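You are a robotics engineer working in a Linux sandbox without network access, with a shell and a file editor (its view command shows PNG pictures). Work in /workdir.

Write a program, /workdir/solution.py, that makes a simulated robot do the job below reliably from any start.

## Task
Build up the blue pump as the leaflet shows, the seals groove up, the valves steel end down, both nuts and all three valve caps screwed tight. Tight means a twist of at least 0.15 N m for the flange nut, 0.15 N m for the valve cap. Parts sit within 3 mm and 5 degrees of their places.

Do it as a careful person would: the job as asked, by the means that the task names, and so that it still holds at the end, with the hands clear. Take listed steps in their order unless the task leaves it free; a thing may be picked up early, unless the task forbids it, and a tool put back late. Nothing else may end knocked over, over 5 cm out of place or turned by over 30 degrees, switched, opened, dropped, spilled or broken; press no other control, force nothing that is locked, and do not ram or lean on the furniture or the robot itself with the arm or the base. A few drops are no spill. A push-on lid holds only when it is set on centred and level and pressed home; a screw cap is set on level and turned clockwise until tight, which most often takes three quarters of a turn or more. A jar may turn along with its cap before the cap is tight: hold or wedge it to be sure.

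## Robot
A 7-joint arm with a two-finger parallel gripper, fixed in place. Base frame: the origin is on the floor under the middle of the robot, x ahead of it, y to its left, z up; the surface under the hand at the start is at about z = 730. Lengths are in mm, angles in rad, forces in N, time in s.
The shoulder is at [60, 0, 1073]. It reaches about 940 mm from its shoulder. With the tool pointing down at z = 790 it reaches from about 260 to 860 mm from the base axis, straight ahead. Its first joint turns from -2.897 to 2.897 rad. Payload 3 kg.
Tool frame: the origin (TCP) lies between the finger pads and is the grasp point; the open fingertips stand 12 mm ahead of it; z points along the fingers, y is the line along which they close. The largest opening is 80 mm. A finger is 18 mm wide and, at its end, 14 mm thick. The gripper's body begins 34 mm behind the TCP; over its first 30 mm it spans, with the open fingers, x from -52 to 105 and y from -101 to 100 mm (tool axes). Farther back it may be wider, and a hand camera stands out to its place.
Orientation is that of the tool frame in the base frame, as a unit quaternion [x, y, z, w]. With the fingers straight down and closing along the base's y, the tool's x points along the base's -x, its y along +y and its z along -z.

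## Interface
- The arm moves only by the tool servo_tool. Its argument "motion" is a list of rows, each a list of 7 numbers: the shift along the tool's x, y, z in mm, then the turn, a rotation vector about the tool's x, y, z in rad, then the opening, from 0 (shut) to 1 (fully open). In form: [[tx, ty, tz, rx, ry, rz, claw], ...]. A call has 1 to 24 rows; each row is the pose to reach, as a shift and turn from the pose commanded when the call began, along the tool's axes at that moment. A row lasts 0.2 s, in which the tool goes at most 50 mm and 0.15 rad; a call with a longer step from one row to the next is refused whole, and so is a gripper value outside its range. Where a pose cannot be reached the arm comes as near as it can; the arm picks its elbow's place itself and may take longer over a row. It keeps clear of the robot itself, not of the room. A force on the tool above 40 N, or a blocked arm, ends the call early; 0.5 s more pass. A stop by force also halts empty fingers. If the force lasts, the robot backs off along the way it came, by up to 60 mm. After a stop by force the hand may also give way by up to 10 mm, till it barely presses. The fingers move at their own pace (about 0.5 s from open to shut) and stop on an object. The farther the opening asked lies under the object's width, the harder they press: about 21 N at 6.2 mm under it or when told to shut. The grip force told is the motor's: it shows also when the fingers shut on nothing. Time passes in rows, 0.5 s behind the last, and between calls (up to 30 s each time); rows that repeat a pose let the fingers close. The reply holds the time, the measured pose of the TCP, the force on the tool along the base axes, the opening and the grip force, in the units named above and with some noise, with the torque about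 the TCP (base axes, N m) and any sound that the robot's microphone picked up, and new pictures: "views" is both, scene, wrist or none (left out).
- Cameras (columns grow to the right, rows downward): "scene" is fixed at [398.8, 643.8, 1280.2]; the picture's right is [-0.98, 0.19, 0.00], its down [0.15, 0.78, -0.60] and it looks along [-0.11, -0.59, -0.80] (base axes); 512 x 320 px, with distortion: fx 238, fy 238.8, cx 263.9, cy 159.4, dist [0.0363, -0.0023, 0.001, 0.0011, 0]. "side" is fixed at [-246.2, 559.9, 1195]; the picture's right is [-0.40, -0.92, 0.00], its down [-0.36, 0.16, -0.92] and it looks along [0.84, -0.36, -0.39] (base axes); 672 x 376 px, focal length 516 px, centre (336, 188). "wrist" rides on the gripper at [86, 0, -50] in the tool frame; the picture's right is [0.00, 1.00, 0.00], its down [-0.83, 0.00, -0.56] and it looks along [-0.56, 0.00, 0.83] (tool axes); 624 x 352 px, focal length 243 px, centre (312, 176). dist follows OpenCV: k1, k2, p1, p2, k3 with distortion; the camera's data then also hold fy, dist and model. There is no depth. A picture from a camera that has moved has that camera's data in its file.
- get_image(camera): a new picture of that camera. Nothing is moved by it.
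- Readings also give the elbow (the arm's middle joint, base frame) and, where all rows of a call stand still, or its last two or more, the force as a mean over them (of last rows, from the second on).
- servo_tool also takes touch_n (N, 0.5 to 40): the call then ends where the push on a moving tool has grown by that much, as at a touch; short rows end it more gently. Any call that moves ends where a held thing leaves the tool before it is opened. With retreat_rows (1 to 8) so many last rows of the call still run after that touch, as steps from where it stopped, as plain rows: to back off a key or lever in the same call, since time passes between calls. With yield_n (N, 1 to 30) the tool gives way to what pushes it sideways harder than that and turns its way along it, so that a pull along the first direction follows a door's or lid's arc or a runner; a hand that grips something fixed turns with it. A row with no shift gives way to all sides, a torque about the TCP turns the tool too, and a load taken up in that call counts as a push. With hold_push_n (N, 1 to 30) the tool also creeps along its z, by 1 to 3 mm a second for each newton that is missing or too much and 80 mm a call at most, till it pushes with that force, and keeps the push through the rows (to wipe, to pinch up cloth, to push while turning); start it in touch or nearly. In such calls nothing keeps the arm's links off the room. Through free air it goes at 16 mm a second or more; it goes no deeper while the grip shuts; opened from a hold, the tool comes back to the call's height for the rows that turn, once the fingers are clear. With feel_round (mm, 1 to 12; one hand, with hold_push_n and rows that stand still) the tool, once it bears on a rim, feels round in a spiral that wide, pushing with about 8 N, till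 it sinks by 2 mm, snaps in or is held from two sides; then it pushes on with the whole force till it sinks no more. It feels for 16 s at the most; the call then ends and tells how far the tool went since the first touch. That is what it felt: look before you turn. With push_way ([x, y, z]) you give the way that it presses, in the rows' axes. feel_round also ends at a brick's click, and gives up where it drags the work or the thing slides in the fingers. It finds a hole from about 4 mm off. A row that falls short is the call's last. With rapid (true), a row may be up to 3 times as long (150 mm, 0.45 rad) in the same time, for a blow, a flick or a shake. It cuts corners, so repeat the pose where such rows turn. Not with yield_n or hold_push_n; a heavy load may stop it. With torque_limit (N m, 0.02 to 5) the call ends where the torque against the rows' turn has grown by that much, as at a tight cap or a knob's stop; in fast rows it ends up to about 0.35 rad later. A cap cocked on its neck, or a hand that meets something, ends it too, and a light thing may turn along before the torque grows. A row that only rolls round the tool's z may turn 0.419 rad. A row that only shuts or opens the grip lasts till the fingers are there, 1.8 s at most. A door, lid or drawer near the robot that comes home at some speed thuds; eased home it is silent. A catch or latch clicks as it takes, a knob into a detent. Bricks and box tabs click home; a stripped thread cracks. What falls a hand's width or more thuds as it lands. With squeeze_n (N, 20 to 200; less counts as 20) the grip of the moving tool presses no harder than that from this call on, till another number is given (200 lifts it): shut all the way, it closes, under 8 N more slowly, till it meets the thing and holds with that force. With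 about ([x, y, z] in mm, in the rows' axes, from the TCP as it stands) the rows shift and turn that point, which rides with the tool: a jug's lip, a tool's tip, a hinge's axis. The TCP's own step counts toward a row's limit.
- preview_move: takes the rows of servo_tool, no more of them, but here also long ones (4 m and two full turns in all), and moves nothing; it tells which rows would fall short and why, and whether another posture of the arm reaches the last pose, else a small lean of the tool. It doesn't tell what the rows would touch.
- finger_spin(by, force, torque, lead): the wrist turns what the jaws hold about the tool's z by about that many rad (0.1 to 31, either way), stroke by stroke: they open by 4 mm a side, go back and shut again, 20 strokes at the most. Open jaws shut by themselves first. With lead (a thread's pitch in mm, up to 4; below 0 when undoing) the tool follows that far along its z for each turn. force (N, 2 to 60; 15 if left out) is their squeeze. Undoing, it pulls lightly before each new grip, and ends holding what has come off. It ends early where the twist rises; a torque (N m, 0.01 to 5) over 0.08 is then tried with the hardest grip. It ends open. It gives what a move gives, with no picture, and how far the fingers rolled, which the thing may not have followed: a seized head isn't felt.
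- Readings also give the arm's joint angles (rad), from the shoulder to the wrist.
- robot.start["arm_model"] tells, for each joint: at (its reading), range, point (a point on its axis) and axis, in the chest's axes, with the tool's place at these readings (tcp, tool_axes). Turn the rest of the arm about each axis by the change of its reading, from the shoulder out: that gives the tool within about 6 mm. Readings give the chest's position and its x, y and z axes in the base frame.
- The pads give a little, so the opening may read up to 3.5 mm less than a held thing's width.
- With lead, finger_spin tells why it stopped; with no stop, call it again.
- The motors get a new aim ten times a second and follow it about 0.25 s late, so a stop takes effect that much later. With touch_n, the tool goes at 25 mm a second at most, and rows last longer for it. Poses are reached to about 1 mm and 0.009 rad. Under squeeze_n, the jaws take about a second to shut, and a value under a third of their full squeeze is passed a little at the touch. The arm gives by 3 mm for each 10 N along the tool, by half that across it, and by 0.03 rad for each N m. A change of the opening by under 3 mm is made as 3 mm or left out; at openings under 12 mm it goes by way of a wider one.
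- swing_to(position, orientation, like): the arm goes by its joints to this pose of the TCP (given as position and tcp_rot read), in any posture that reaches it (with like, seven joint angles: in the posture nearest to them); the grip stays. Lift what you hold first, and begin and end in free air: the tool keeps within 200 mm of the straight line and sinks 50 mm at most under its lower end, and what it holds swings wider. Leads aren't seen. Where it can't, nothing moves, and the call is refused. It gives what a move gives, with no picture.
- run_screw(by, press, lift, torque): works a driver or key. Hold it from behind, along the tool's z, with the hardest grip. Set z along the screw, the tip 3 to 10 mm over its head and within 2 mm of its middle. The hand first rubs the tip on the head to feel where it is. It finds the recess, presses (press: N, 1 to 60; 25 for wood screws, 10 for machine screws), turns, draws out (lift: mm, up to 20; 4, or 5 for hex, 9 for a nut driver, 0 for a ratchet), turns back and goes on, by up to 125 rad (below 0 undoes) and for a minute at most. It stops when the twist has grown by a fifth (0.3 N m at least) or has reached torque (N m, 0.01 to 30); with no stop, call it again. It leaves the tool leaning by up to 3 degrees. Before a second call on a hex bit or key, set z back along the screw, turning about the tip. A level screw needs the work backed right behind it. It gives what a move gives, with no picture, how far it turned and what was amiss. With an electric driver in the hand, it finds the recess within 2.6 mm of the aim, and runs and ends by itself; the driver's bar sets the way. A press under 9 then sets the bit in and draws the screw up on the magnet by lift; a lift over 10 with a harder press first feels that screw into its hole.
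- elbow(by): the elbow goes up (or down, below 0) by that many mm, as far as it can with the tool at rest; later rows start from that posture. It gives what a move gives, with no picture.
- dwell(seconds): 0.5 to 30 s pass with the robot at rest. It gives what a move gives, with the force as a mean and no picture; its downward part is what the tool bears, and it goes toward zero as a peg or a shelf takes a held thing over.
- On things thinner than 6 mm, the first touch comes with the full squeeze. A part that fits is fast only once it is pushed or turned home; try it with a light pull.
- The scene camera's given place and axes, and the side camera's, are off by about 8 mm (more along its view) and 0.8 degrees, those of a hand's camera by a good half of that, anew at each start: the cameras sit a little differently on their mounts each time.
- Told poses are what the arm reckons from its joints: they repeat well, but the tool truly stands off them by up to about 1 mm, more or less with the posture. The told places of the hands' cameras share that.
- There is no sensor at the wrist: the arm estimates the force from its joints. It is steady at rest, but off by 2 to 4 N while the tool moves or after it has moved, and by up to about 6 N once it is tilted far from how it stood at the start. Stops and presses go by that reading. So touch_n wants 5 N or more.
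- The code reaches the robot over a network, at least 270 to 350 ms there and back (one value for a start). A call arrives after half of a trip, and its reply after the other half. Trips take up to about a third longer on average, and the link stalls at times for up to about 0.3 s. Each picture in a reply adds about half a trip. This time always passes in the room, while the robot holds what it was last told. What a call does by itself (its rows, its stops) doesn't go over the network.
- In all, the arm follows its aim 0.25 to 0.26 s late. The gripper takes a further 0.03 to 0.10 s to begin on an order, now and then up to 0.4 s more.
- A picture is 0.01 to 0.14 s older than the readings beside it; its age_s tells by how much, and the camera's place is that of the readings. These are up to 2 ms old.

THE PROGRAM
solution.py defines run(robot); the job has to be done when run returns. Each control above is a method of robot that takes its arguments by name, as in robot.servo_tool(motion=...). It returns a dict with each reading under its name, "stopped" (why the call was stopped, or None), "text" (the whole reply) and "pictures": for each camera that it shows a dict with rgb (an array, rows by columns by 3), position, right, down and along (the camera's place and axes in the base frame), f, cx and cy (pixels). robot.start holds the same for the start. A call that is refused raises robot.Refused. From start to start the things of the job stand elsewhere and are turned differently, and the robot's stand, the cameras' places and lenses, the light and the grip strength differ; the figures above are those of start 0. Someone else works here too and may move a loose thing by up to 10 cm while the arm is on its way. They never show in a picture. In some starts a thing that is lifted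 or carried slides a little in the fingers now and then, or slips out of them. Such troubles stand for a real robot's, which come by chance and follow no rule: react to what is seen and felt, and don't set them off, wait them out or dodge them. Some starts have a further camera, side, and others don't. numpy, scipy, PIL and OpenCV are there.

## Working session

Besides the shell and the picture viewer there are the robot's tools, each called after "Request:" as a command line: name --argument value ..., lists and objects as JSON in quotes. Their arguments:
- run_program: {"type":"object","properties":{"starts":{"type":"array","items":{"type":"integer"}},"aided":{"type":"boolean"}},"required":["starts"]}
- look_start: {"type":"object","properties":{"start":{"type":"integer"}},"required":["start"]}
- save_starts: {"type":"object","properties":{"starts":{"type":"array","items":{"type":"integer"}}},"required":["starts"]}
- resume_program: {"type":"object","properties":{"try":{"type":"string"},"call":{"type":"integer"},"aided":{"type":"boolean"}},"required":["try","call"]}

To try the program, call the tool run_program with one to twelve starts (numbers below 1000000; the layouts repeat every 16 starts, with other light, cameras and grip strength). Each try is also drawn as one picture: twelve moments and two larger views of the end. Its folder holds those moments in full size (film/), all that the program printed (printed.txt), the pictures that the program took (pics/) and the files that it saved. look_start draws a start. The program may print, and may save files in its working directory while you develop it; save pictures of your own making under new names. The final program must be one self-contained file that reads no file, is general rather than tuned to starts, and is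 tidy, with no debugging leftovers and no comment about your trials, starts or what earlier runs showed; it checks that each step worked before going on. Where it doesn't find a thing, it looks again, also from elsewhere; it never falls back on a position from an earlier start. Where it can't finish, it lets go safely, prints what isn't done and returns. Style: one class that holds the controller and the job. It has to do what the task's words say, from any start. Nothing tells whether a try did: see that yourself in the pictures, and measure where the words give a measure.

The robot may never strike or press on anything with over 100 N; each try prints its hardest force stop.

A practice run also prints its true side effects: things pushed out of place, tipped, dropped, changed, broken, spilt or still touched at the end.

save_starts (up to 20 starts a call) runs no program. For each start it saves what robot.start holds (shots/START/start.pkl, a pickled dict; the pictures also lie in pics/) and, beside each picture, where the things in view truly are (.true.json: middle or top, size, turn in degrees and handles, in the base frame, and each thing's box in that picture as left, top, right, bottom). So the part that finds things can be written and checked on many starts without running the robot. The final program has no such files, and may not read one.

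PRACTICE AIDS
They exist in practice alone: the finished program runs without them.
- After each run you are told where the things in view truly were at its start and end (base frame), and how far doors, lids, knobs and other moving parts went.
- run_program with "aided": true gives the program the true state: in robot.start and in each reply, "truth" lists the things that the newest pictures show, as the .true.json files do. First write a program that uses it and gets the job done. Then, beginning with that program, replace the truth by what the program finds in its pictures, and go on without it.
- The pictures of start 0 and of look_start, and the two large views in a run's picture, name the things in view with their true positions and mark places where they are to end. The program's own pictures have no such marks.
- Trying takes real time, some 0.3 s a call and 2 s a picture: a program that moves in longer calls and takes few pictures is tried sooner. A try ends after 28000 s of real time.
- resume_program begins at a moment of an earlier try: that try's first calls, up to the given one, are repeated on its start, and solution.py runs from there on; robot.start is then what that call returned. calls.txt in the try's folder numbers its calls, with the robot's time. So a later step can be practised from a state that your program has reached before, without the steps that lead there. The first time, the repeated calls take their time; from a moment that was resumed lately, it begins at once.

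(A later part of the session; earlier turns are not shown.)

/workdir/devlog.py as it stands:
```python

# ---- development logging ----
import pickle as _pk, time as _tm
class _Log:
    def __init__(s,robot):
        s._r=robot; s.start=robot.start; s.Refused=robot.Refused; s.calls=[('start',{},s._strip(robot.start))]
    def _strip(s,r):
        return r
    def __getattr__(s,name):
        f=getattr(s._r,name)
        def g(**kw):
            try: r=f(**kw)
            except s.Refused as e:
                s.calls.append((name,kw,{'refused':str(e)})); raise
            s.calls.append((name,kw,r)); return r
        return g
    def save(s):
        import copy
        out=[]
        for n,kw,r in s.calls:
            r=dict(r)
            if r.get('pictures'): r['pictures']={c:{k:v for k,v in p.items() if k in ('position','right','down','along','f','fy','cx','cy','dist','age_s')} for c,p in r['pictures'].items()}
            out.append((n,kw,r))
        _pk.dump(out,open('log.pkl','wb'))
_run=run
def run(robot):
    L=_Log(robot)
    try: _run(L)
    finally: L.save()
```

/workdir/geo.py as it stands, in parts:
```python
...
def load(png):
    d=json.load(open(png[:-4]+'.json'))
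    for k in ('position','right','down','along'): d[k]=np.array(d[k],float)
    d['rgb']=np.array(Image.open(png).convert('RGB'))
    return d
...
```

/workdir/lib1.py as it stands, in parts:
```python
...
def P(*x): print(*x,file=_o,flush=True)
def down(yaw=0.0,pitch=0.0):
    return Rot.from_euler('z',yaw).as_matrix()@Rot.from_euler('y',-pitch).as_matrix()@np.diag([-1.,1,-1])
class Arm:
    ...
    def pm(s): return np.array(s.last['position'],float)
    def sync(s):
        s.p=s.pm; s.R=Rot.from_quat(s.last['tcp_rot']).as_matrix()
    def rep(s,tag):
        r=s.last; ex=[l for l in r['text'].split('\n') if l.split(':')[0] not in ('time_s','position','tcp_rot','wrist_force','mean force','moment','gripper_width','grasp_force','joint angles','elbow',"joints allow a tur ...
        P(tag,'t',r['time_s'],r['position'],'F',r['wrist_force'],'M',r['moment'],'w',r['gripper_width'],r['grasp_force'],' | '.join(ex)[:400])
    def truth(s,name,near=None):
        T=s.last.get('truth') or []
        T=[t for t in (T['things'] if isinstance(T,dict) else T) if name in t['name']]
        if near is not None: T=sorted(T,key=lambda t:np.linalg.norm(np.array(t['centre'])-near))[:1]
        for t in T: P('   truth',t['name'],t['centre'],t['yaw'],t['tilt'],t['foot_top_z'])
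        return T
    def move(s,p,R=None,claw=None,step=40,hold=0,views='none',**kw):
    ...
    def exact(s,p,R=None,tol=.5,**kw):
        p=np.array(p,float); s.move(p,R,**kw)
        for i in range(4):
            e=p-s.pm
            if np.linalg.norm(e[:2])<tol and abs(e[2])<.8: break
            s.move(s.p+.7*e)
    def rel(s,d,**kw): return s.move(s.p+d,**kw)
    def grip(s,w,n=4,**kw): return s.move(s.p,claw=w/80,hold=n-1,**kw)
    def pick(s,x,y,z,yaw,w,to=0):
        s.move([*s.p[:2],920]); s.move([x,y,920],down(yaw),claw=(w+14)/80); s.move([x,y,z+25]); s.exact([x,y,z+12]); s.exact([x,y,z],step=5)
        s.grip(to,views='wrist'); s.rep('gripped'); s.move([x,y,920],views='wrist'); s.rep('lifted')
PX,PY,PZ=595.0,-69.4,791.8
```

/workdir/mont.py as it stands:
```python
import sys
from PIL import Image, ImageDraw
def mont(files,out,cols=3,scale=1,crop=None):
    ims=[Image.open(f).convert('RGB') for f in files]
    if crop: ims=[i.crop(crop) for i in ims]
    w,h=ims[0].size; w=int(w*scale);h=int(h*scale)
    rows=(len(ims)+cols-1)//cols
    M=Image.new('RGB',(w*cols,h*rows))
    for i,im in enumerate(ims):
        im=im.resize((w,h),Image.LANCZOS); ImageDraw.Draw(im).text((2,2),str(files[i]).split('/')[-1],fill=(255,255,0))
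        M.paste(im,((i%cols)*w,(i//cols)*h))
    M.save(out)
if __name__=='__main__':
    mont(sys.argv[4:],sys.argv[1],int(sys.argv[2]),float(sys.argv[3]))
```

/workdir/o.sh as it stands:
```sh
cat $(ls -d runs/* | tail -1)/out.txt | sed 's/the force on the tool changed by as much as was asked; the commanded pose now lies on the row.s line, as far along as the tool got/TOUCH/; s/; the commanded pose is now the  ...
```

View /workdir/v/a.png

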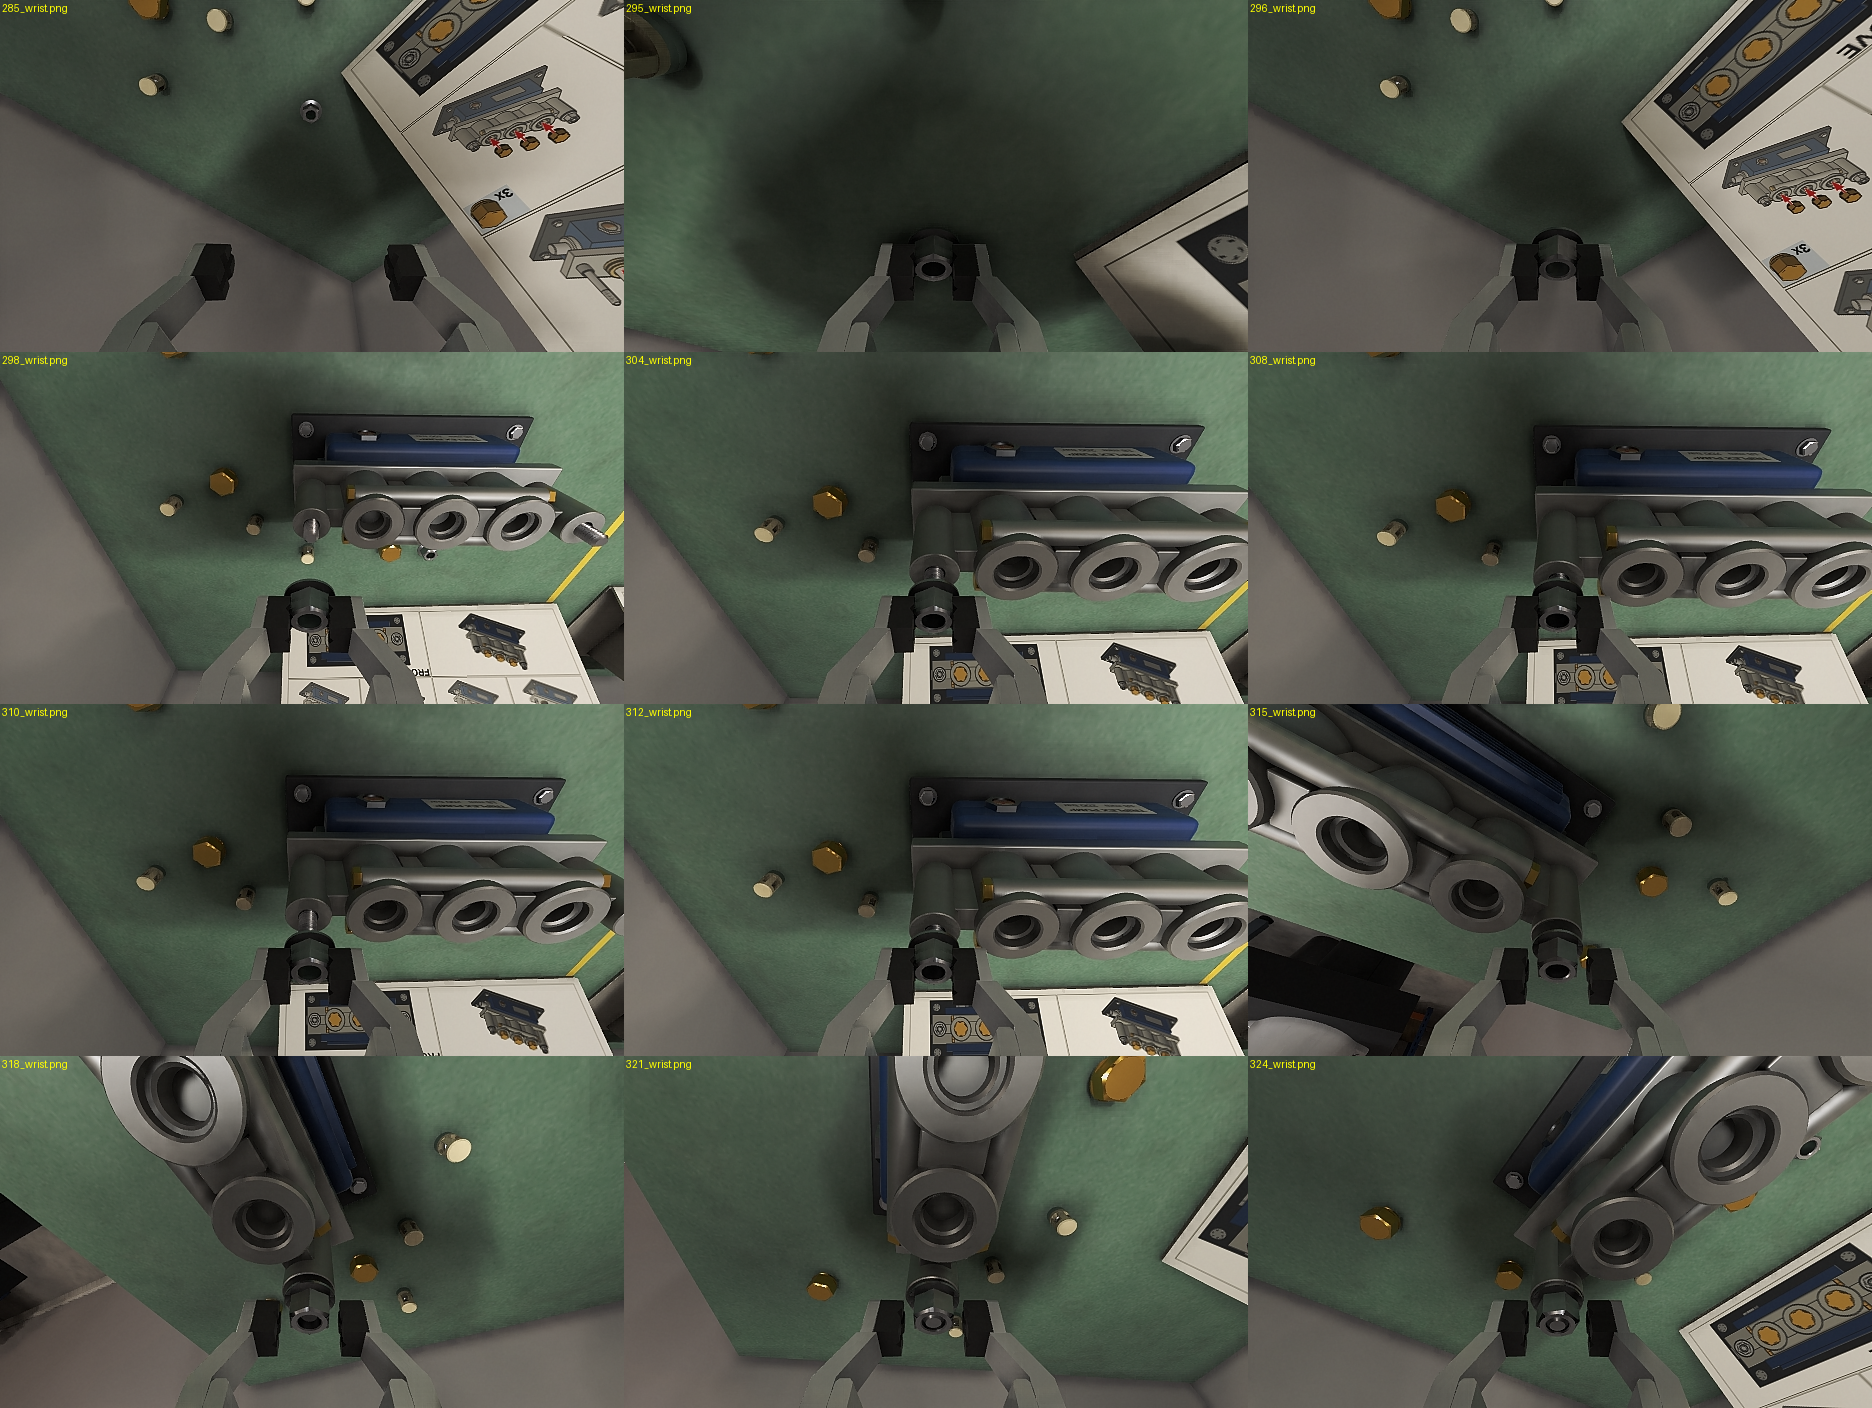

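```bash
cd /workdir && python3 - <<'E'
import pickle
d=pickle.load(open('runs/017_start1/log.pkl','rb'))
print(d[-2][2]['text'], d[-2][2].keys())
E
cat > exp.py <<'E'
def run(robot):
    a=Arm(robot)
    S=np.array([PX,PY-92,857.])
    a.move(a.p,views='wrist'); a.truth('nut',S)
    for i in range(3):
        a.last=robot.finger_spin(by=8,force=40,torque=0.3,lead=1.5); a.sync(); a.rep('spin'); a.claw=a.last['gripper_width']/80; P(a.last['stopped'],a.last['joint angles'])
        a.move(a.p,views='wrist'); a.truth('nut',S)
    a.grip(0); a.rep('grip')
    for i in range(6):
        a.move(a.p,a.R@Rot.from_euler('z',.06).as_matrix(),hold=3,views='wrist'); a.rep('turn'); a.truth('nut',S); P(a.last['joint angles'])
E
cat lib1.py exp.py devlog.py > solution.py
```

```text
time_s: 673.3
position: [594.2, -161.2, 861.4]
tcp_rot: [0.427, 0.904, 0.008, -0.008]
wrist_force: [0.6, -2.5, -0.2]
mean force: [0.79, -2.31, -0.16]
moment: [0.23, 0.27, -0.04]
gripper_width: 26.5
grasp_force: 0.0
joint angles: [-0.04, 0.37, -0.25, 2.18, 0.187, 0.621, 0.454]
elbow: [248.0, -28.2, 1338.9]
chest position: [-0.0, -0.2, 1073.2]
chest axes: [[1.0, 0.0, 0.0], [0.0, 1.0, 0.0], [0.0, 0.0, 1.0]]
stops so far: 1, the hardest at 40 N
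fingers rolled: 12.008
strokes: 6 dict_keys(['stopped', 'text', 'time_s', 'position', 'tcp_rot', 'wrist_force', 'mean force', 'moment', 'gripper_width', 'grasp_force', 'joint angles', 'elbow', 'chest position', 'chest axes', 'stops so far', 'fingers rolled', 'strokes', 'truth', 'pictures'])
```

Request:
resume_program --try "017_start1" --call 272 --aided true

```text
start 1: the program ran to its end; ended at 683 s after 14 calls; force stops 0; side effects: tp nut0 is still touched; picture: runs/018_start1/film.png
truly, at the start (base frame, mm): alloy pump head middle [484.0, -130.0, 755.0], turned 79.0 degrees; hollow dowel middle [572.0, 179.0, 736.0], turned 87.0 degrees; hollow dowel middle [471.0, 7.0, 736.0], turned -151.0 degrees; seal retainer middle [492.0, 94.0, 735.0], turned -165.0 degrees; cup seal middle [397.0, -13.0, 734.0], turned -1.0 degrees; cage valve middle [637.0, -318.0, 742.0], turned -132.0 degrees; seal retainer middle [400.0, 221.0, 735.0], turned -44.0 degrees; cup seal middle [713.0, 252.0, 734.0], turned 155.0 degrees; cage valve middle [662.0, -228.0, 742.0], turned -175.0 degrees; seal retainer middle [685.0, 79.0, 735.0], turned 40.0 degrees; cup seal middle [618.0, 194.0, 734.0], turned 13.0 degrees; cage valve middle [706.0, -166.0, 742.0], turned -68.0 degrees; flange nut middle [775.0, -242.0, 737.0], turned -50.0 degrees; flange nut middle [705.0, -10.0, 737.0], turned -148.0 degrees; valve cap middle [489.0, -274.0, 739.0], turned 167.0 degrees; valve cap middle [609.0, -255.0, 739.0], turned -133.0 degrees
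truly, at the end (base frame, mm): alloy pump head middle [594.0, -69.0, 818.0], turned 90.0 degrees; cage valve middle [637.0, -318.0, 742.0], turned -132.0 degrees; cage valve middle [662.0, -228.0, 742.0], turned -175.0 degrees; cage valve middle [706.0, -166.0, 742.0], turned -68.0 degrees; flange nut middle [595.0, -162.0, 850.0], turned -19.0 degrees; flange nut middle [705.0, -10.0, 737.0], turned -148.0 degrees; valve cap middle [489.0, -274.0, 739.0], turned 167.0 degrees; valve cap middle [609.0, -255.0, 739.0], turned -133.0 degrees; valve cap middle [700.0, -62.0, 739.0], turned -178.0 degrees; leaflet middle [914.0, 12.0, 863.0], turned -87.0 degrees; brass jet middle [610.0, 251.0, 740.0], turned -67.0 degrees; brass jet middle [535.0, 251.0, 740.0], turned -90.0 degrees
```

```bash
cd /workdir && sh o.sh | sed 's/stops so far: 1, the hardest at 40 N//'; D=$(ls -d runs/* | tail -1); tail -2 $D/calls.txt
```

```text
   truth flange nut [595.0, -162.0, 850.0] 96.0 0 [843.0, 857.0]
spin t 644.1 [595.4, -161.6, 861.1] F [-1.2, -1.7, -0.8] M [0.09, 0.05, 0.06] w 26.2 0.0  | fingers rolled: 1.518 | strokes: 3 | stopped: the twist at the wrist rose to the torque asked for
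the twist at the wrist rose to the torque asked for [-0.265, 0.358, -0.03, 2.189, 0.049, 0.595, -1.105]
   truth flange nut [595.0, -162.0, 850.0] -16.0 0 [843.0, 857.0]
spin t 656.5 [595.8, -161.1, 861.3] F [-0.3, -1.4, -0.1] M [0.04, 0.17, 0.02] w 26.5 0.1  | fingers rolled: 0.017 | strokes: 2 | stopped: the twist at the wrist rose to the torque asked for
the twist at the wrist rose to the torque asked for [-0.258, 0.356, -0.037, 2.192, 0.047, 0.586, -1.061]
   truth flange nut [595.0, -162.0, 850.0] -17.0 0 [843.0, 857.0]
spin t 668.5 [596.0, -161.0, 861.4] F [-1.5, -0.8, 0.2] M [0.05, -0.03, -0.01] w 26.5 0.1  | fingers rolled: 0.035 | strokes: 2 | stopped: the twist at the wrist rose to the torque asked for
the twist at the wrist rose to the torque asked for [-0.248, 0.356, -0.045, 2.194, 0.051, 0.583, -1.002]
   truth flange nut [595.0, -162.0, 850.0] -18.0 0 [843.0, 857.0]
grip t 671.6 [596.0, -161.0, 861.4] F [-1.4, -1.2, 0.1] M [0.13, -0.01, 0.22] w 16.5 39.9 
turn t 673.2 [595.9, -161.1, 861.4] F [-1.2, -1.6, 0.6] M [0.22, 0.04, 0.29] w 17.0 39.9 
   truth flange nut [595.0, -162.0, 850.0] -18.0 0 [843.0, 857.0]
[-0.239, 0.356, -0.054, 2.196, 0.054, 0.583, -0.955]
turn t 675.1 [596.1, -161.0, 861.4] F [-0.9, -1.6, 1.4] M [-0.03, 0.17, 0.29] w 17.5 40.0 
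   truth flange nut [595.0, -162.0, 850.0] -18.0 0 [843.0, 857.0]
[-0.229, 0.356, -0.063, 2.196, 0.061, 0.581, -0.899]
turn t 676.9 [596.5, -161.2, 861.3] F [0.9, -1.8, 0.9] M [0.28, 0.19, 0.39] w 17.8 39.9 
   truth flange nut [595.0, -162.0, 850.0] -19.0 0 [843.0, 857.0]
[-0.218, 0.358, -0.073, 2.194, 0.066, 0.581, -0.841]
turn t 678.7 [596.3, -161.4, 861.3] F [-0.8, -1.7, 1.5] M [0.12, 0.12, 0.29] w 18.0 39.8 
   truth flange nut [595.0, -162.0, 850.0] -19.0 0 [843.0, 857.0]
[-0.208, 0.358, -0.084, 2.196, 0.072, 0.581, -0.785]
turn t 680.5 [596.6, -161.4, 861.3] F [-0.4, -2.3, 1.1] M [0.25, -0.03, 0.27] w 18.2 40.0 
   truth flange nut [595.0, -162.0, 850.0] -19.0 0 [843.0, 857.0]
[-0.197, 0.358, -0.094, 2.196, 0.077, 0.579, -0.724]
turn t 682.3 [596.8, -161.4, 861.3] F [0.2, -2.6, 1.7] M [0.25, 0.11, 0.27] w 18.5 40.0 
   truth flange nut [595.0, -162.0, 850.0] -19.0 0 [843.0, 857.0]
[-0.188, 0.36, -0.103, 2.192, 0.086, 0.585, -0.672]
285 680.5 s servo_tool
286 682.3 s servo_tool
```

```bash
cd /workdir && cat > exp.py <<'E'
def run(robot):
    a=Arm(robot)
    a.move([*a.p[:2],930],step=10)
    for (x,y),k,off in (((637,-318),-1,(0,0)),((662,-228),0,(1.2,0)),((706,-166),1,(0,2))):
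        a.move([*a.p[:2],930]);a.move([x,y,930],down(-0.3 if k<1 else -.9),views='wrist'); a.truth('cage')
        a.pick(x,y,757,-0.3 if k<1 else -.9,16)
        S=np.array([PX,PY+50*k,843.])
        a.move([*S[:2],920],down(0),views='wrist'); a.truth('cage',S)
        a.exact(S+[*off,32],views='wrist'); a.rep('above')
        a.move([*a.p[:2],850],step=1.5,touch_n=6,views='wrist'); a.rep('  down'); a.truth('cage',S)
        if a.pm[2]>860:
            a.move(a.p,hold=5,hold_push_n=8,feel_round=4,views='wrist'); a.rep('  feel'); a.truth('cage',S)
        a.grip(26,views='wrist'); a.truth('cage',S)
        a.move(S+[0,0,50],views='wrist')
    x,y=609,-255
    a.move([*a.p[:2],930]);a.move([x,y,930],down(np.radians(-133+120)),views='wrist'); a.truth('cap')
    a.pick(x,y,750,np.radians(-133+120),28)
    S=np.array([PX,PY-50,843.])
    a.move([*S[:2],920],down(0),views='wrist'); a.truth('cap',S)
    for off in ((3,0),(0,2),(1,0),(0,0)):
        a.exact(S+[*off,30],views='wrist' if off==(0,0) else 'none'); a.rep(f'above {off}')
        a.rel([0,0,-22],step=1.5,touch_n=6,views='wrist'); a.rep('  down'); a.truth('cap',S)
        if off!=(0,0): a.move(S+[*off,30],step=5)
    for i in range(4):
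        a.last=robot.finger_spin(by=7,force=40,torque=0.3,lead=1.5); a.sync(); a.rep('spin'); a.claw=a.last['gripper_width']/80
        a.move(a.p,views='wrist'); a.truth('cap',S)
E
cat lib1.py exp.py devlog.py > solution.py; sed -n 272,278p runs/018_start1/calls.txt
```

```text
272 620.4 s servo_tool
273 621.5 s servo_tool
274 644.1 s finger_spin
275 645.1 s servo_tool
276 656.5 s finger_spin
277 657.5 s servo_tool
278 668.5 s finger_spin
```

Request:
resume_program --try "018_start1" --call 275 --aided true

```text
start 1: the program ran to its end; ended at 911 s after 96 calls; force stops 1, the hardest at 42 N; side effects: none; picture: runs/019_start1/film.png
truly, at the start (base frame, mm): alloy pump head middle [484.0, -130.0, 755.0], turned 79.0 degrees; hollow dowel middle [572.0, 179.0, 736.0], turned 87.0 degrees; hollow dowel middle [471.0, 7.0, 736.0], turned -151.0 degrees; seal retainer middle [492.0, 94.0, 735.0], turned -165.0 degrees; cup seal middle [397.0, -13.0, 734.0], turned -1.0 degrees; cage valve middle [637.0, -318.0, 742.0], turned -132.0 degrees; seal retainer middle [400.0, 221.0, 735.0], turned -44.0 degrees; cup seal middle [713.0, 252.0, 734.0], turned 155.0 degrees; cage valve middle [662.0, -228.0, 742.0], turned -175.0 degrees; seal retainer middle [685.0, 79.0, 735.0], turned 40.0 degrees; cup seal middle [618.0, 194.0, 734.0], turned 13.0 degrees; cage valve middle [706.0, -166.0, 742.0], turned -68.0 degrees; flange nut middle [775.0, -242.0, 737.0], turned -50.0 degrees; flange nut middle [705.0, -10.0, 737.0], turned -148.0 degrees; valve cap middle [489.0, -274.0, 739.0], turned 167.0 degrees; valve cap middle [609.0, -255.0, 739.0], turned -133.0 degrees
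truly, at the end (base frame, mm): alloy pump head middle [594.0, -69.0, 818.0], turned 90.0 degrees; cage valve middle [594.0, -119.0, 839.0], turned -123.0 degrees; cage valve middle [594.0, -70.0, 839.0], turned -158.0 degrees; cage valve middle [594.0, -19.0, 839.0], turned -16.0 degrees; flange nut middle [595.0, -162.0, 850.0], turned -15.0 degrees; flange nut middle [705.0, -10.0, 737.0], turned -148.0 degrees; valve cap middle [489.0, -274.0, 739.0], turned 167.0 degrees; valve cap middle [594.0, -119.0, 848.0], turned -120.0 degrees; valve cap middle [700.0, -62.0, 739.0], turned -178.0 degrees; leaflet middle [914.0, 12.0, 863.0], turned -87.0 degrees; brass jet middle [610.0, 251.0, 740.0], turned -67.0 degrees; brass jet middle [535.0, 251.0, 740.0], turned -90.0 degrees; castor middle [598.0, 312.0, 763.0], turned -87.0 degrees; castor middle [540.0, 312.0, 763.0], turned -104.0 degrees; castor middle [656.0, 312.0, 763.0], turned -73.0 degrees
```

```bash
cd /workdir && sh o.sh | sed 's/stops so far: 1, the hardest at 40 N//'; D=$(ls -d runs/* | tail -1); tail -2 $D/calls.txt; python3 mont.py v/a.png 4 .75 $(ls $D/pics/*wrist.png | tail -20)
```

```text
   truth cage valve [637.0, -318.0, 742.0] -132.0 0 [730.0, 754.0]
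   truth cage valve [662.0, -228.0, 742.0] -175.0 0 [730.0, 754.0]
   truth cage valve [706.0, -166.0, 742.0] -68.0 0 [730.0, 754.0]
gripped t 665.7 [636.9, -318.3, 756.5] F [0.2, -1.1, 0.6] M [0.11, 0.15, -0.04] w 14.5 39.8 
lifted t 667.7 [637.9, -317.6, 920.0] F [0.0, -2.1, 1.7] M [0.13, 0.14, 0.02] w 14.5 40.3 
   truth cage valve [595.0, -119.0, 906.0] -115.0 0 [894.0, 918.0]
above t 671.2 [595.2, -119.3, 875.2] F [0.0, -2.2, -1.7] M [0.2, 0.3, 0.11] w 14.5 40.4 
  down t 674.4 [595.2, -119.4, 862.9] F [-1.3, -0.9, 0.2] M [0.1, 0.07, 0.18] w 14.5 40.2  | stopped in row 11: TOUCH
   truth cage valve [596.0, -119.0, 849.0] -115.0 0 [837.0, 861.0]
  feel t 677.9 [594.5, -119.5, 855.4] F [0.1, -2.1, 0.5] M [0.02, 0.13, -0.02] w 14.5 39.5 the tool went since the first touch: [-0.9, 0.0, -7.4] |  | stopped in row 6: it sank and bears again, or is held from two sides
   truth cage valve [595.0, -119.0, 841.0] -115.0 0 [829.0, 853.0]
   truth cage valve [595.0, -119.0, 839.0] -115.0 0 [827.0, 851.0]
   truth cage valve [595.0, -119.0, 839.0] -115.0 0 [827.0, 851.0]
   truth cage valve [662.0, -228.0, 742.0] -175.0 0 [730.0, 754.0]
   truth cage valve [706.0, -166.0, 742.0] -68.0 0 [730.0, 754.0]
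gripped t 696.5 [662.3, -227.9, 757.1] F [0.2, -2.7, 1.7] M [0.19, 0.14, 0.02] w 14.8 39.8 
lifted t 698.5 [661.3, -228.6, 919.4] F [-0.7, -0.2, -0.2] M [0.01, 0.13, 0.01] w 14.8 40.4 
   truth cage valve [595.0, -119.0, 839.0] -115.0 0 [827.0, 851.0]
above t 703.1 [596.4, -69.3, 875.0] F [0.1, -1.0, -0.1] M [0.13, 0.24, 0.13] w 14.8 39.4 
  down t 705.9 [595.8, -69.7, 863.3] F [0.4, -1.5, 0.9] M [0.23, 0.29, 0.02] w 14.8 39.9  | stopped in row 10: TOUCH
   truth cage valve [595.0, -70.0, 848.0] -158.0 0 [836.0, 860.0]
  feel t 709.3 [595.1, -69.9, 855.8] F [0.5, -3.0, -0.6] M [0.31, 0.25, -0.08] w 14.8 40.2 the tool went since the first touch: [-0.6, -0.2, -7.6] |  | stopped in row 6: it sank and bears again, or is held from two sides
   truth cage valve [595.0, -70.0, 841.0] -158.0 0 [829.0, 853.0]
   truth cage valve [594.0, -70.0, 839.0] -158.0 0 [827.0, 851.0]
   truth cage valve [595.0, -119.0, 839.0] -115.0 0 [827.0, 851.0]
   truth cage valve [706.0, -166.0, 742.0] -68.0 0 [730.0, 754.0]
gripped t 725.4 [706.3, -166.0, 756.3] F [0.8, -1.9, 0.5] M [0.12, 0.18, 0.07] w 14.8 40.0 
lifted t 727.3 [705.7, -165.1, 919.3] F [-0.2, -2.5, -0.6] M [0.21, 0.15, -0.11] w 14.8 39.7 
   truth cage valve [594.0, -70.0, 839.0] -158.0 0 [827.0, 851.0]
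above t 732.3 [595.3, -17.5, 875.7] F [-0.5, -1.3, 0.1] M [0.18, 0.08, 0.02] w 14.8 39.7 
  down t 735.4 [595.1, -18.3, 863.4] F [-1.6, -0.5, 0.7] M [-0.07, 0.12, 0.19] w 14.8 39.4  | stopped in row 11: TOUCH
   truth cage valve [595.0, -18.0, 849.0] -16.0 0 [837.0, 861.0]
  feel t 738.8 [594.7, -19.0, 855.4] F [0.1, -0.4, 2.0] M [0.0, 0.2, 0.1] w 14.8 40.0 the tool went since the first touch: [-0.6, -0.9, -7.6] |  | stopped in row 6: it sank and bears again, or is held from two sides
   truth cage valve [594.0, -19.0, 841.0] -16.0 0 [829.0, 853.0]
   truth cage valve [595.0, -19.0, 839.0] -16.0 0 [827.0, 851.0]
   truth valve cap [489.0, -274.0, 739.0] 167.0 0 [730.0, 749.0]
   truth valve cap [609.0, -255.0, 739.0] -133.0 0 [730.0, 749.0]
   truth valve cap [700.0, -62.0, 739.0] -178.0 0 [730.0, 749.0]
gripped t 757.8 [611.7, -253.2, 754.7] F [0.9, -0.1, 2.5] M [-0.03, 0.32, 0.02] w 23.2 40.3 stops so far: 2, the hardest at 42 N
lifted t 759.9 [608.9, -252.4, 919.0] F [0.1, -1.6, -1.1] M [0.25, 0.08, -0.13] w 23.2 40.3 stops so far: 2, the hardest at 42 N
   truth valve cap [592.0, -118.0, 902.0] -120.0 5 [892.0, 913.0]
above (3, 0) t 764.0 [598.2, -119.5, 872.8] F [-0.2, -1.8, 0.9] M [0.2, 0.07, 0.03] w 23.2 40.0 stops so far: 2, the hardest at 42 N
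  down t 765.9 [597.9, -119.0, 868.5] F [-0.5, -0.8, 2.8] M [0.11, 0.1, 0.0] w 23.2 39.7 stops so far: 2, the hardest at 42 N | stopped in row 5: TOUCH
   truth valve cap [595.0, -119.0, 853.0] -120.0 5 [842.0, 864.0]
above (0, 2) t 768.0 [595.4, -117.6, 872.8] F [1.1, -0.9, 0.4] M [0.04, 0.09, -0.1] w 23.2 39.9 stops so far: 2, the hardest at 42 N
  down t 769.9 [595.9, -117.4, 868.3] F [1.2, -1.0, 1.8] M [-0.16, 0.12, -0.06] w 23.2 39.9 stops so far: 2, the hardest at 42 N | stopped in row 5: TOUCH
   truth valve cap [593.0, -118.0, 853.0] -120.0 5 [842.0, 864.0]
above (1, 0) t 775.2 [596.4, -119.7, 872.6] F [0.6, -0.7, 0.9] M [-0.07, 0.22, -0.08] w 23.2 40.0 stops so far: 2, the hardest at 42 N
  down t 777.3 [596.8, -119.3, 868.1] F [0.3, -0.7, 0.9] M [0.03, 0.06, -0.05] w 23.0 40.2 stops so far: 2, the hardest at 42 N | stopped in row 6: TOUCH
   truth valve cap [594.0, -119.0, 852.0] -120.0 0 [843.0, 862.0]
above (0, 0) t 779.5 [595.3, -119.2, 873.0] F [0.3, -1.4, 0.1] M [0.18, 0.24, -0.02] w 23.0 39.7 stops so far: 2, the hardest at 42 N
  down t 781.5 [596.3, -119.3, 868.6] F [3.5, -1.1, -0.5] M [0.11, 0.06, 0.13] w 23.0 39.8 stops so far: 2, the hardest at 42 N | stopped in row 5: TOUCH
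   truth valve cap [594.0, -119.0, 852.0] -120.0 0 [843.0, 862.0]
spin t 810.7 [594.9, -119.7, 867.9] F [-0.5, -1.7, 0.4] M [0.01, 0.18, 0.06] w 36.0 0.0 stops so far: 2, the hardest at 42 N | fingers rolled: 6.999 | strokes: 4
   truth valve cap [594.0, -119.0, 851.0] -162.0 0 [841.0, 860.0]
spin t 855.3 [594.7, -118.7, 865.2] F [1.1, -1.2, 1.8] M [0.16, 0.29, 0.09] w 36.0 0.0 stops so far: 2, the hardest at 42 N | fingers rolled: 6.999 | strokes: 6
   truth valve cap [594.0, -119.0, 849.0] 155.0 0 [839.0, 858.0]
spin t 896.7 [594.6, -119.0, 863.6] F [0.0, -1.9, 0.3] M [0.21, 0.26, 0.05] w 36.2 0.1 stops so far: 2, the hardest at 42 N | fingers rolled: 4.608 | strokes: 5 | stopped: the twist at the wrist rose to the torque asked for
   truth valve cap [594.0, -119.0, 848.0] -120.0 0 [838.0, 857.0]
spin t 909.2 [594.4, -118.8, 863.6] F [0.3, -0.9, 0.4] M [-0.01, 0.2, -0.05] w 36.2 0.1 stops so far: 2, the hardest at 42 N | fingers rolled: 0.017 | strokes: 2 | stopped: the twist at the wrist rose to the torque asked for
   truth valve cap [594.0, -119.0, 848.0] -120.0 0 [838.0, 857.0]
370 909.2 s finger_spin
371 910.2 s servo_tool
```

View /workdir/v/a.png

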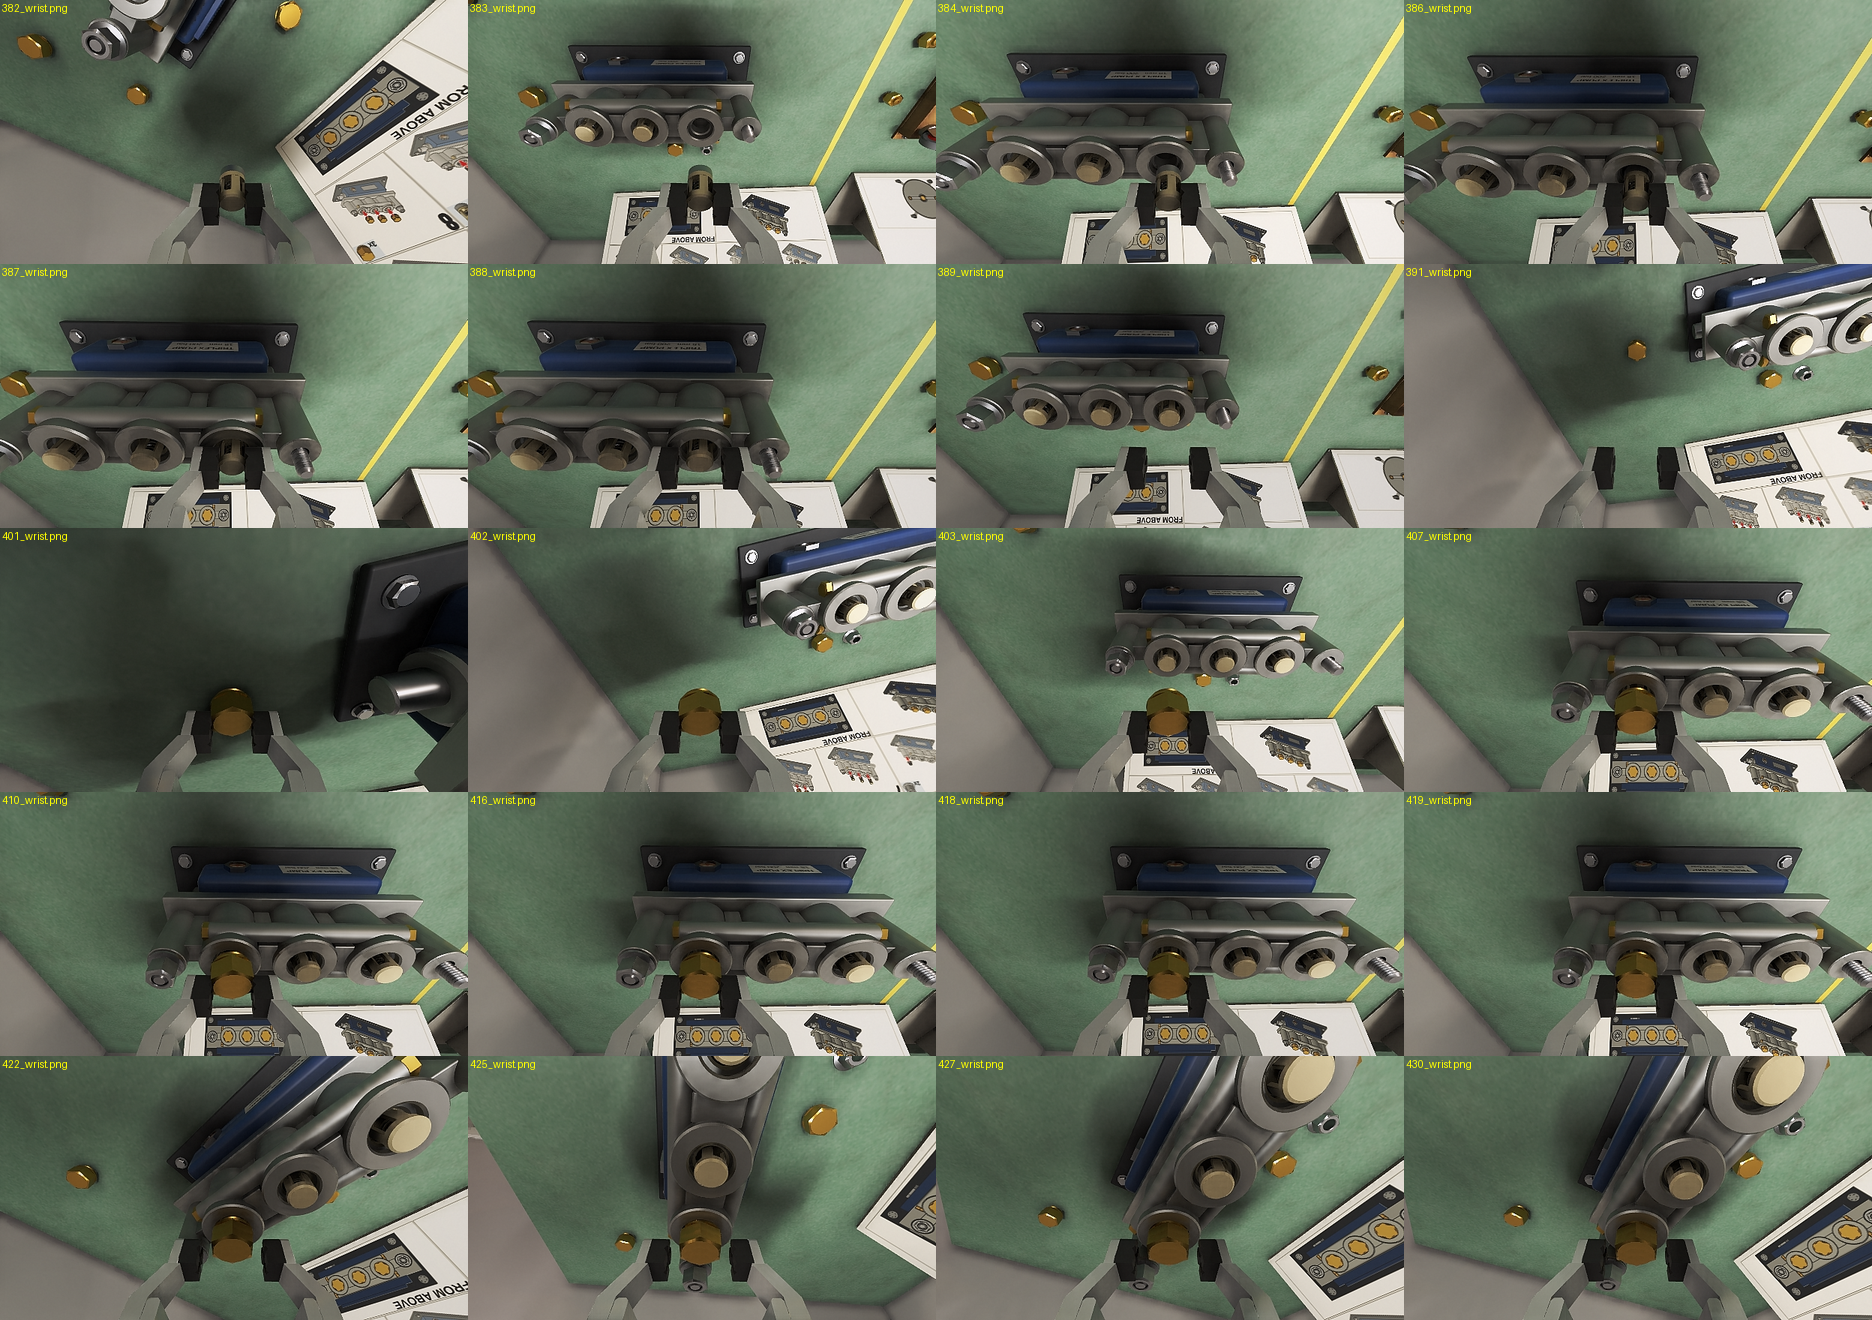

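```bash
cd /workdir && python3 mont.py v/a.png 4 .75 $(for s in 0 2 4 6 8; do ls runs/005_start$s/pics/*wrist.png | sed -n '2p;3p;6p;9p'; done); cat runs/005_start0/solution.py | tail -50
```

```text
import numpy as np, math
from scipy.spatial.transform import Rotation as Rot
def down(yaw=0.0,pitch=0.0):
    # camera looks toward azimuth yaw; pitch>0 tilts the fingers forward
    R0=np.array([[-1,0,0],[0,1,0],[0,0,-1.]])
    return Rot.from_euler('z',yaw).as_matrix()@Rot.from_euler('y',-pitch).as_matrix()@R0
CAM=np.array([86,0,-50.])
class Arm:
    def __init__(s,robot):
        s.r=robot; s.last=robot.start
        s.p=np.array(robot.start['position'],float); s.R=Rot.from_quat(robot.start['tcp_rot']).as_matrix(); s.claw=1.0
    def sync(s):
        s.p=np.array(s.last['position'],float); s.R=Rot.from_quat(s.last['tcp_rot']).as_matrix()
    def move(s,p,R=None,claw=None,step=40,hold=1,views='none',**kw):
        R=s.R if R is None else R
        if claw is not None: s.claw=claw
        p=np.array(p,float)
        while True:
            d=s.R.T@(p-s.p); w=Rot.from_matrix(s.R.T@R).as_rotvec()
            n=max(1,math.ceil(np.linalg.norm(d)/step),math.ceil(np.linalg.norm(w)/0.13))
            m=min(n,24-hold)
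            rows=[[*(d*k/n),*(w*k/n),s.claw] for k in range(1,m+1)]
            if m==n: rows+= [rows[-1]]*hold
            rows=[[float(x) for x in r] for r in rows]
            s.last=s.r.servo_tool(motion=rows,views=views if m==n else 'none',**kw)
            if s.last['stopped']:
                print('stopped',s.last['stopped']); s.sync(); return s.last
            s.p=s.p+s.R@(d*m/n); s.R=s.R@Rot.from_rotvec(w*m/n).as_matrix()
            if m==n: return s.last
    def look(s,target,dist,yaw=0,pitch=0):
        R=down(yaw,pitch); a=R@np.array([-0.56,0,0.83])
        c=np.array(target)-a*dist
        r=s.move(c-R@CAM,R,views='wrist',hold=2)
        print('look',np.round(s.p,1),r['position'],r['tcp_rot'],r['joint angles'])
        return r
PUMP={0:(585,330,45),1:(590,-55,0),2:(440,-515,-45),3:(530,335,45),4:(500,375,45),5:(585,-160,0),6:(450,-420,-45),7:(505,-58,0),8:(440,400,45),9:(310,555,90),10:(550,-135,0),11:(485,365,45),12:(480,295,45),13:(425,365,45),14:(560,290,45),15:(530,380,45)}
HEAD={0:(457,164),1:(484,-130),2:(336,-422),3:(390,189),4:(396,318),5:(490,-95),6:(430,-301),7:(366,-81),8:(316,345),9:(304,409),10:(446,-134),11:(335,267),12:(360,151),13:(326,271),14:(445,205),15:(421,313)}
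def run(robot):
    a=Arm(robot)
    h=[t for t in robot.start['truth']['things'] if 'head' in t['name']][0] if isinstance(robot.start['truth'],dict) else [t for t in robot.start['truth'] if 'head' in t['name']][0]
    print(h)
    k=min(HEAD,key=lambda k:np.hypot(HEAD[k][0]-h['centre'][0],HEAD[k][1]-h['centre'][1]))
    x,y,th=PUMP[k]; th=np.radians(th)
    e=np.array([np.cos(th),np.sin(th),0]); l=np.array([-e[1],e[0],0]); c=np.array([x,y,0.]); Z=np.array([0,0,1.])
    a.move([*a.p[:2],1080])
    a.look(c+800*Z,380,th,-0.3)
    for v,u in ((-200,-100),(-200,60),(0,60),(200,60),(200,-100),(0,-100)):
        a.look(c+e*u+l*v+730*Z,330,th,-0.4)
    for yaw,pitch,d in ((0,-0.55,200),(0,0,230),(0.9,0,230),(0.9,-0.5,200),(-0.9,-0.5,200),(-0.9,0,230),(0,0,230)):
        a.look(c+810*Z,d,th+yaw,pitch)
```

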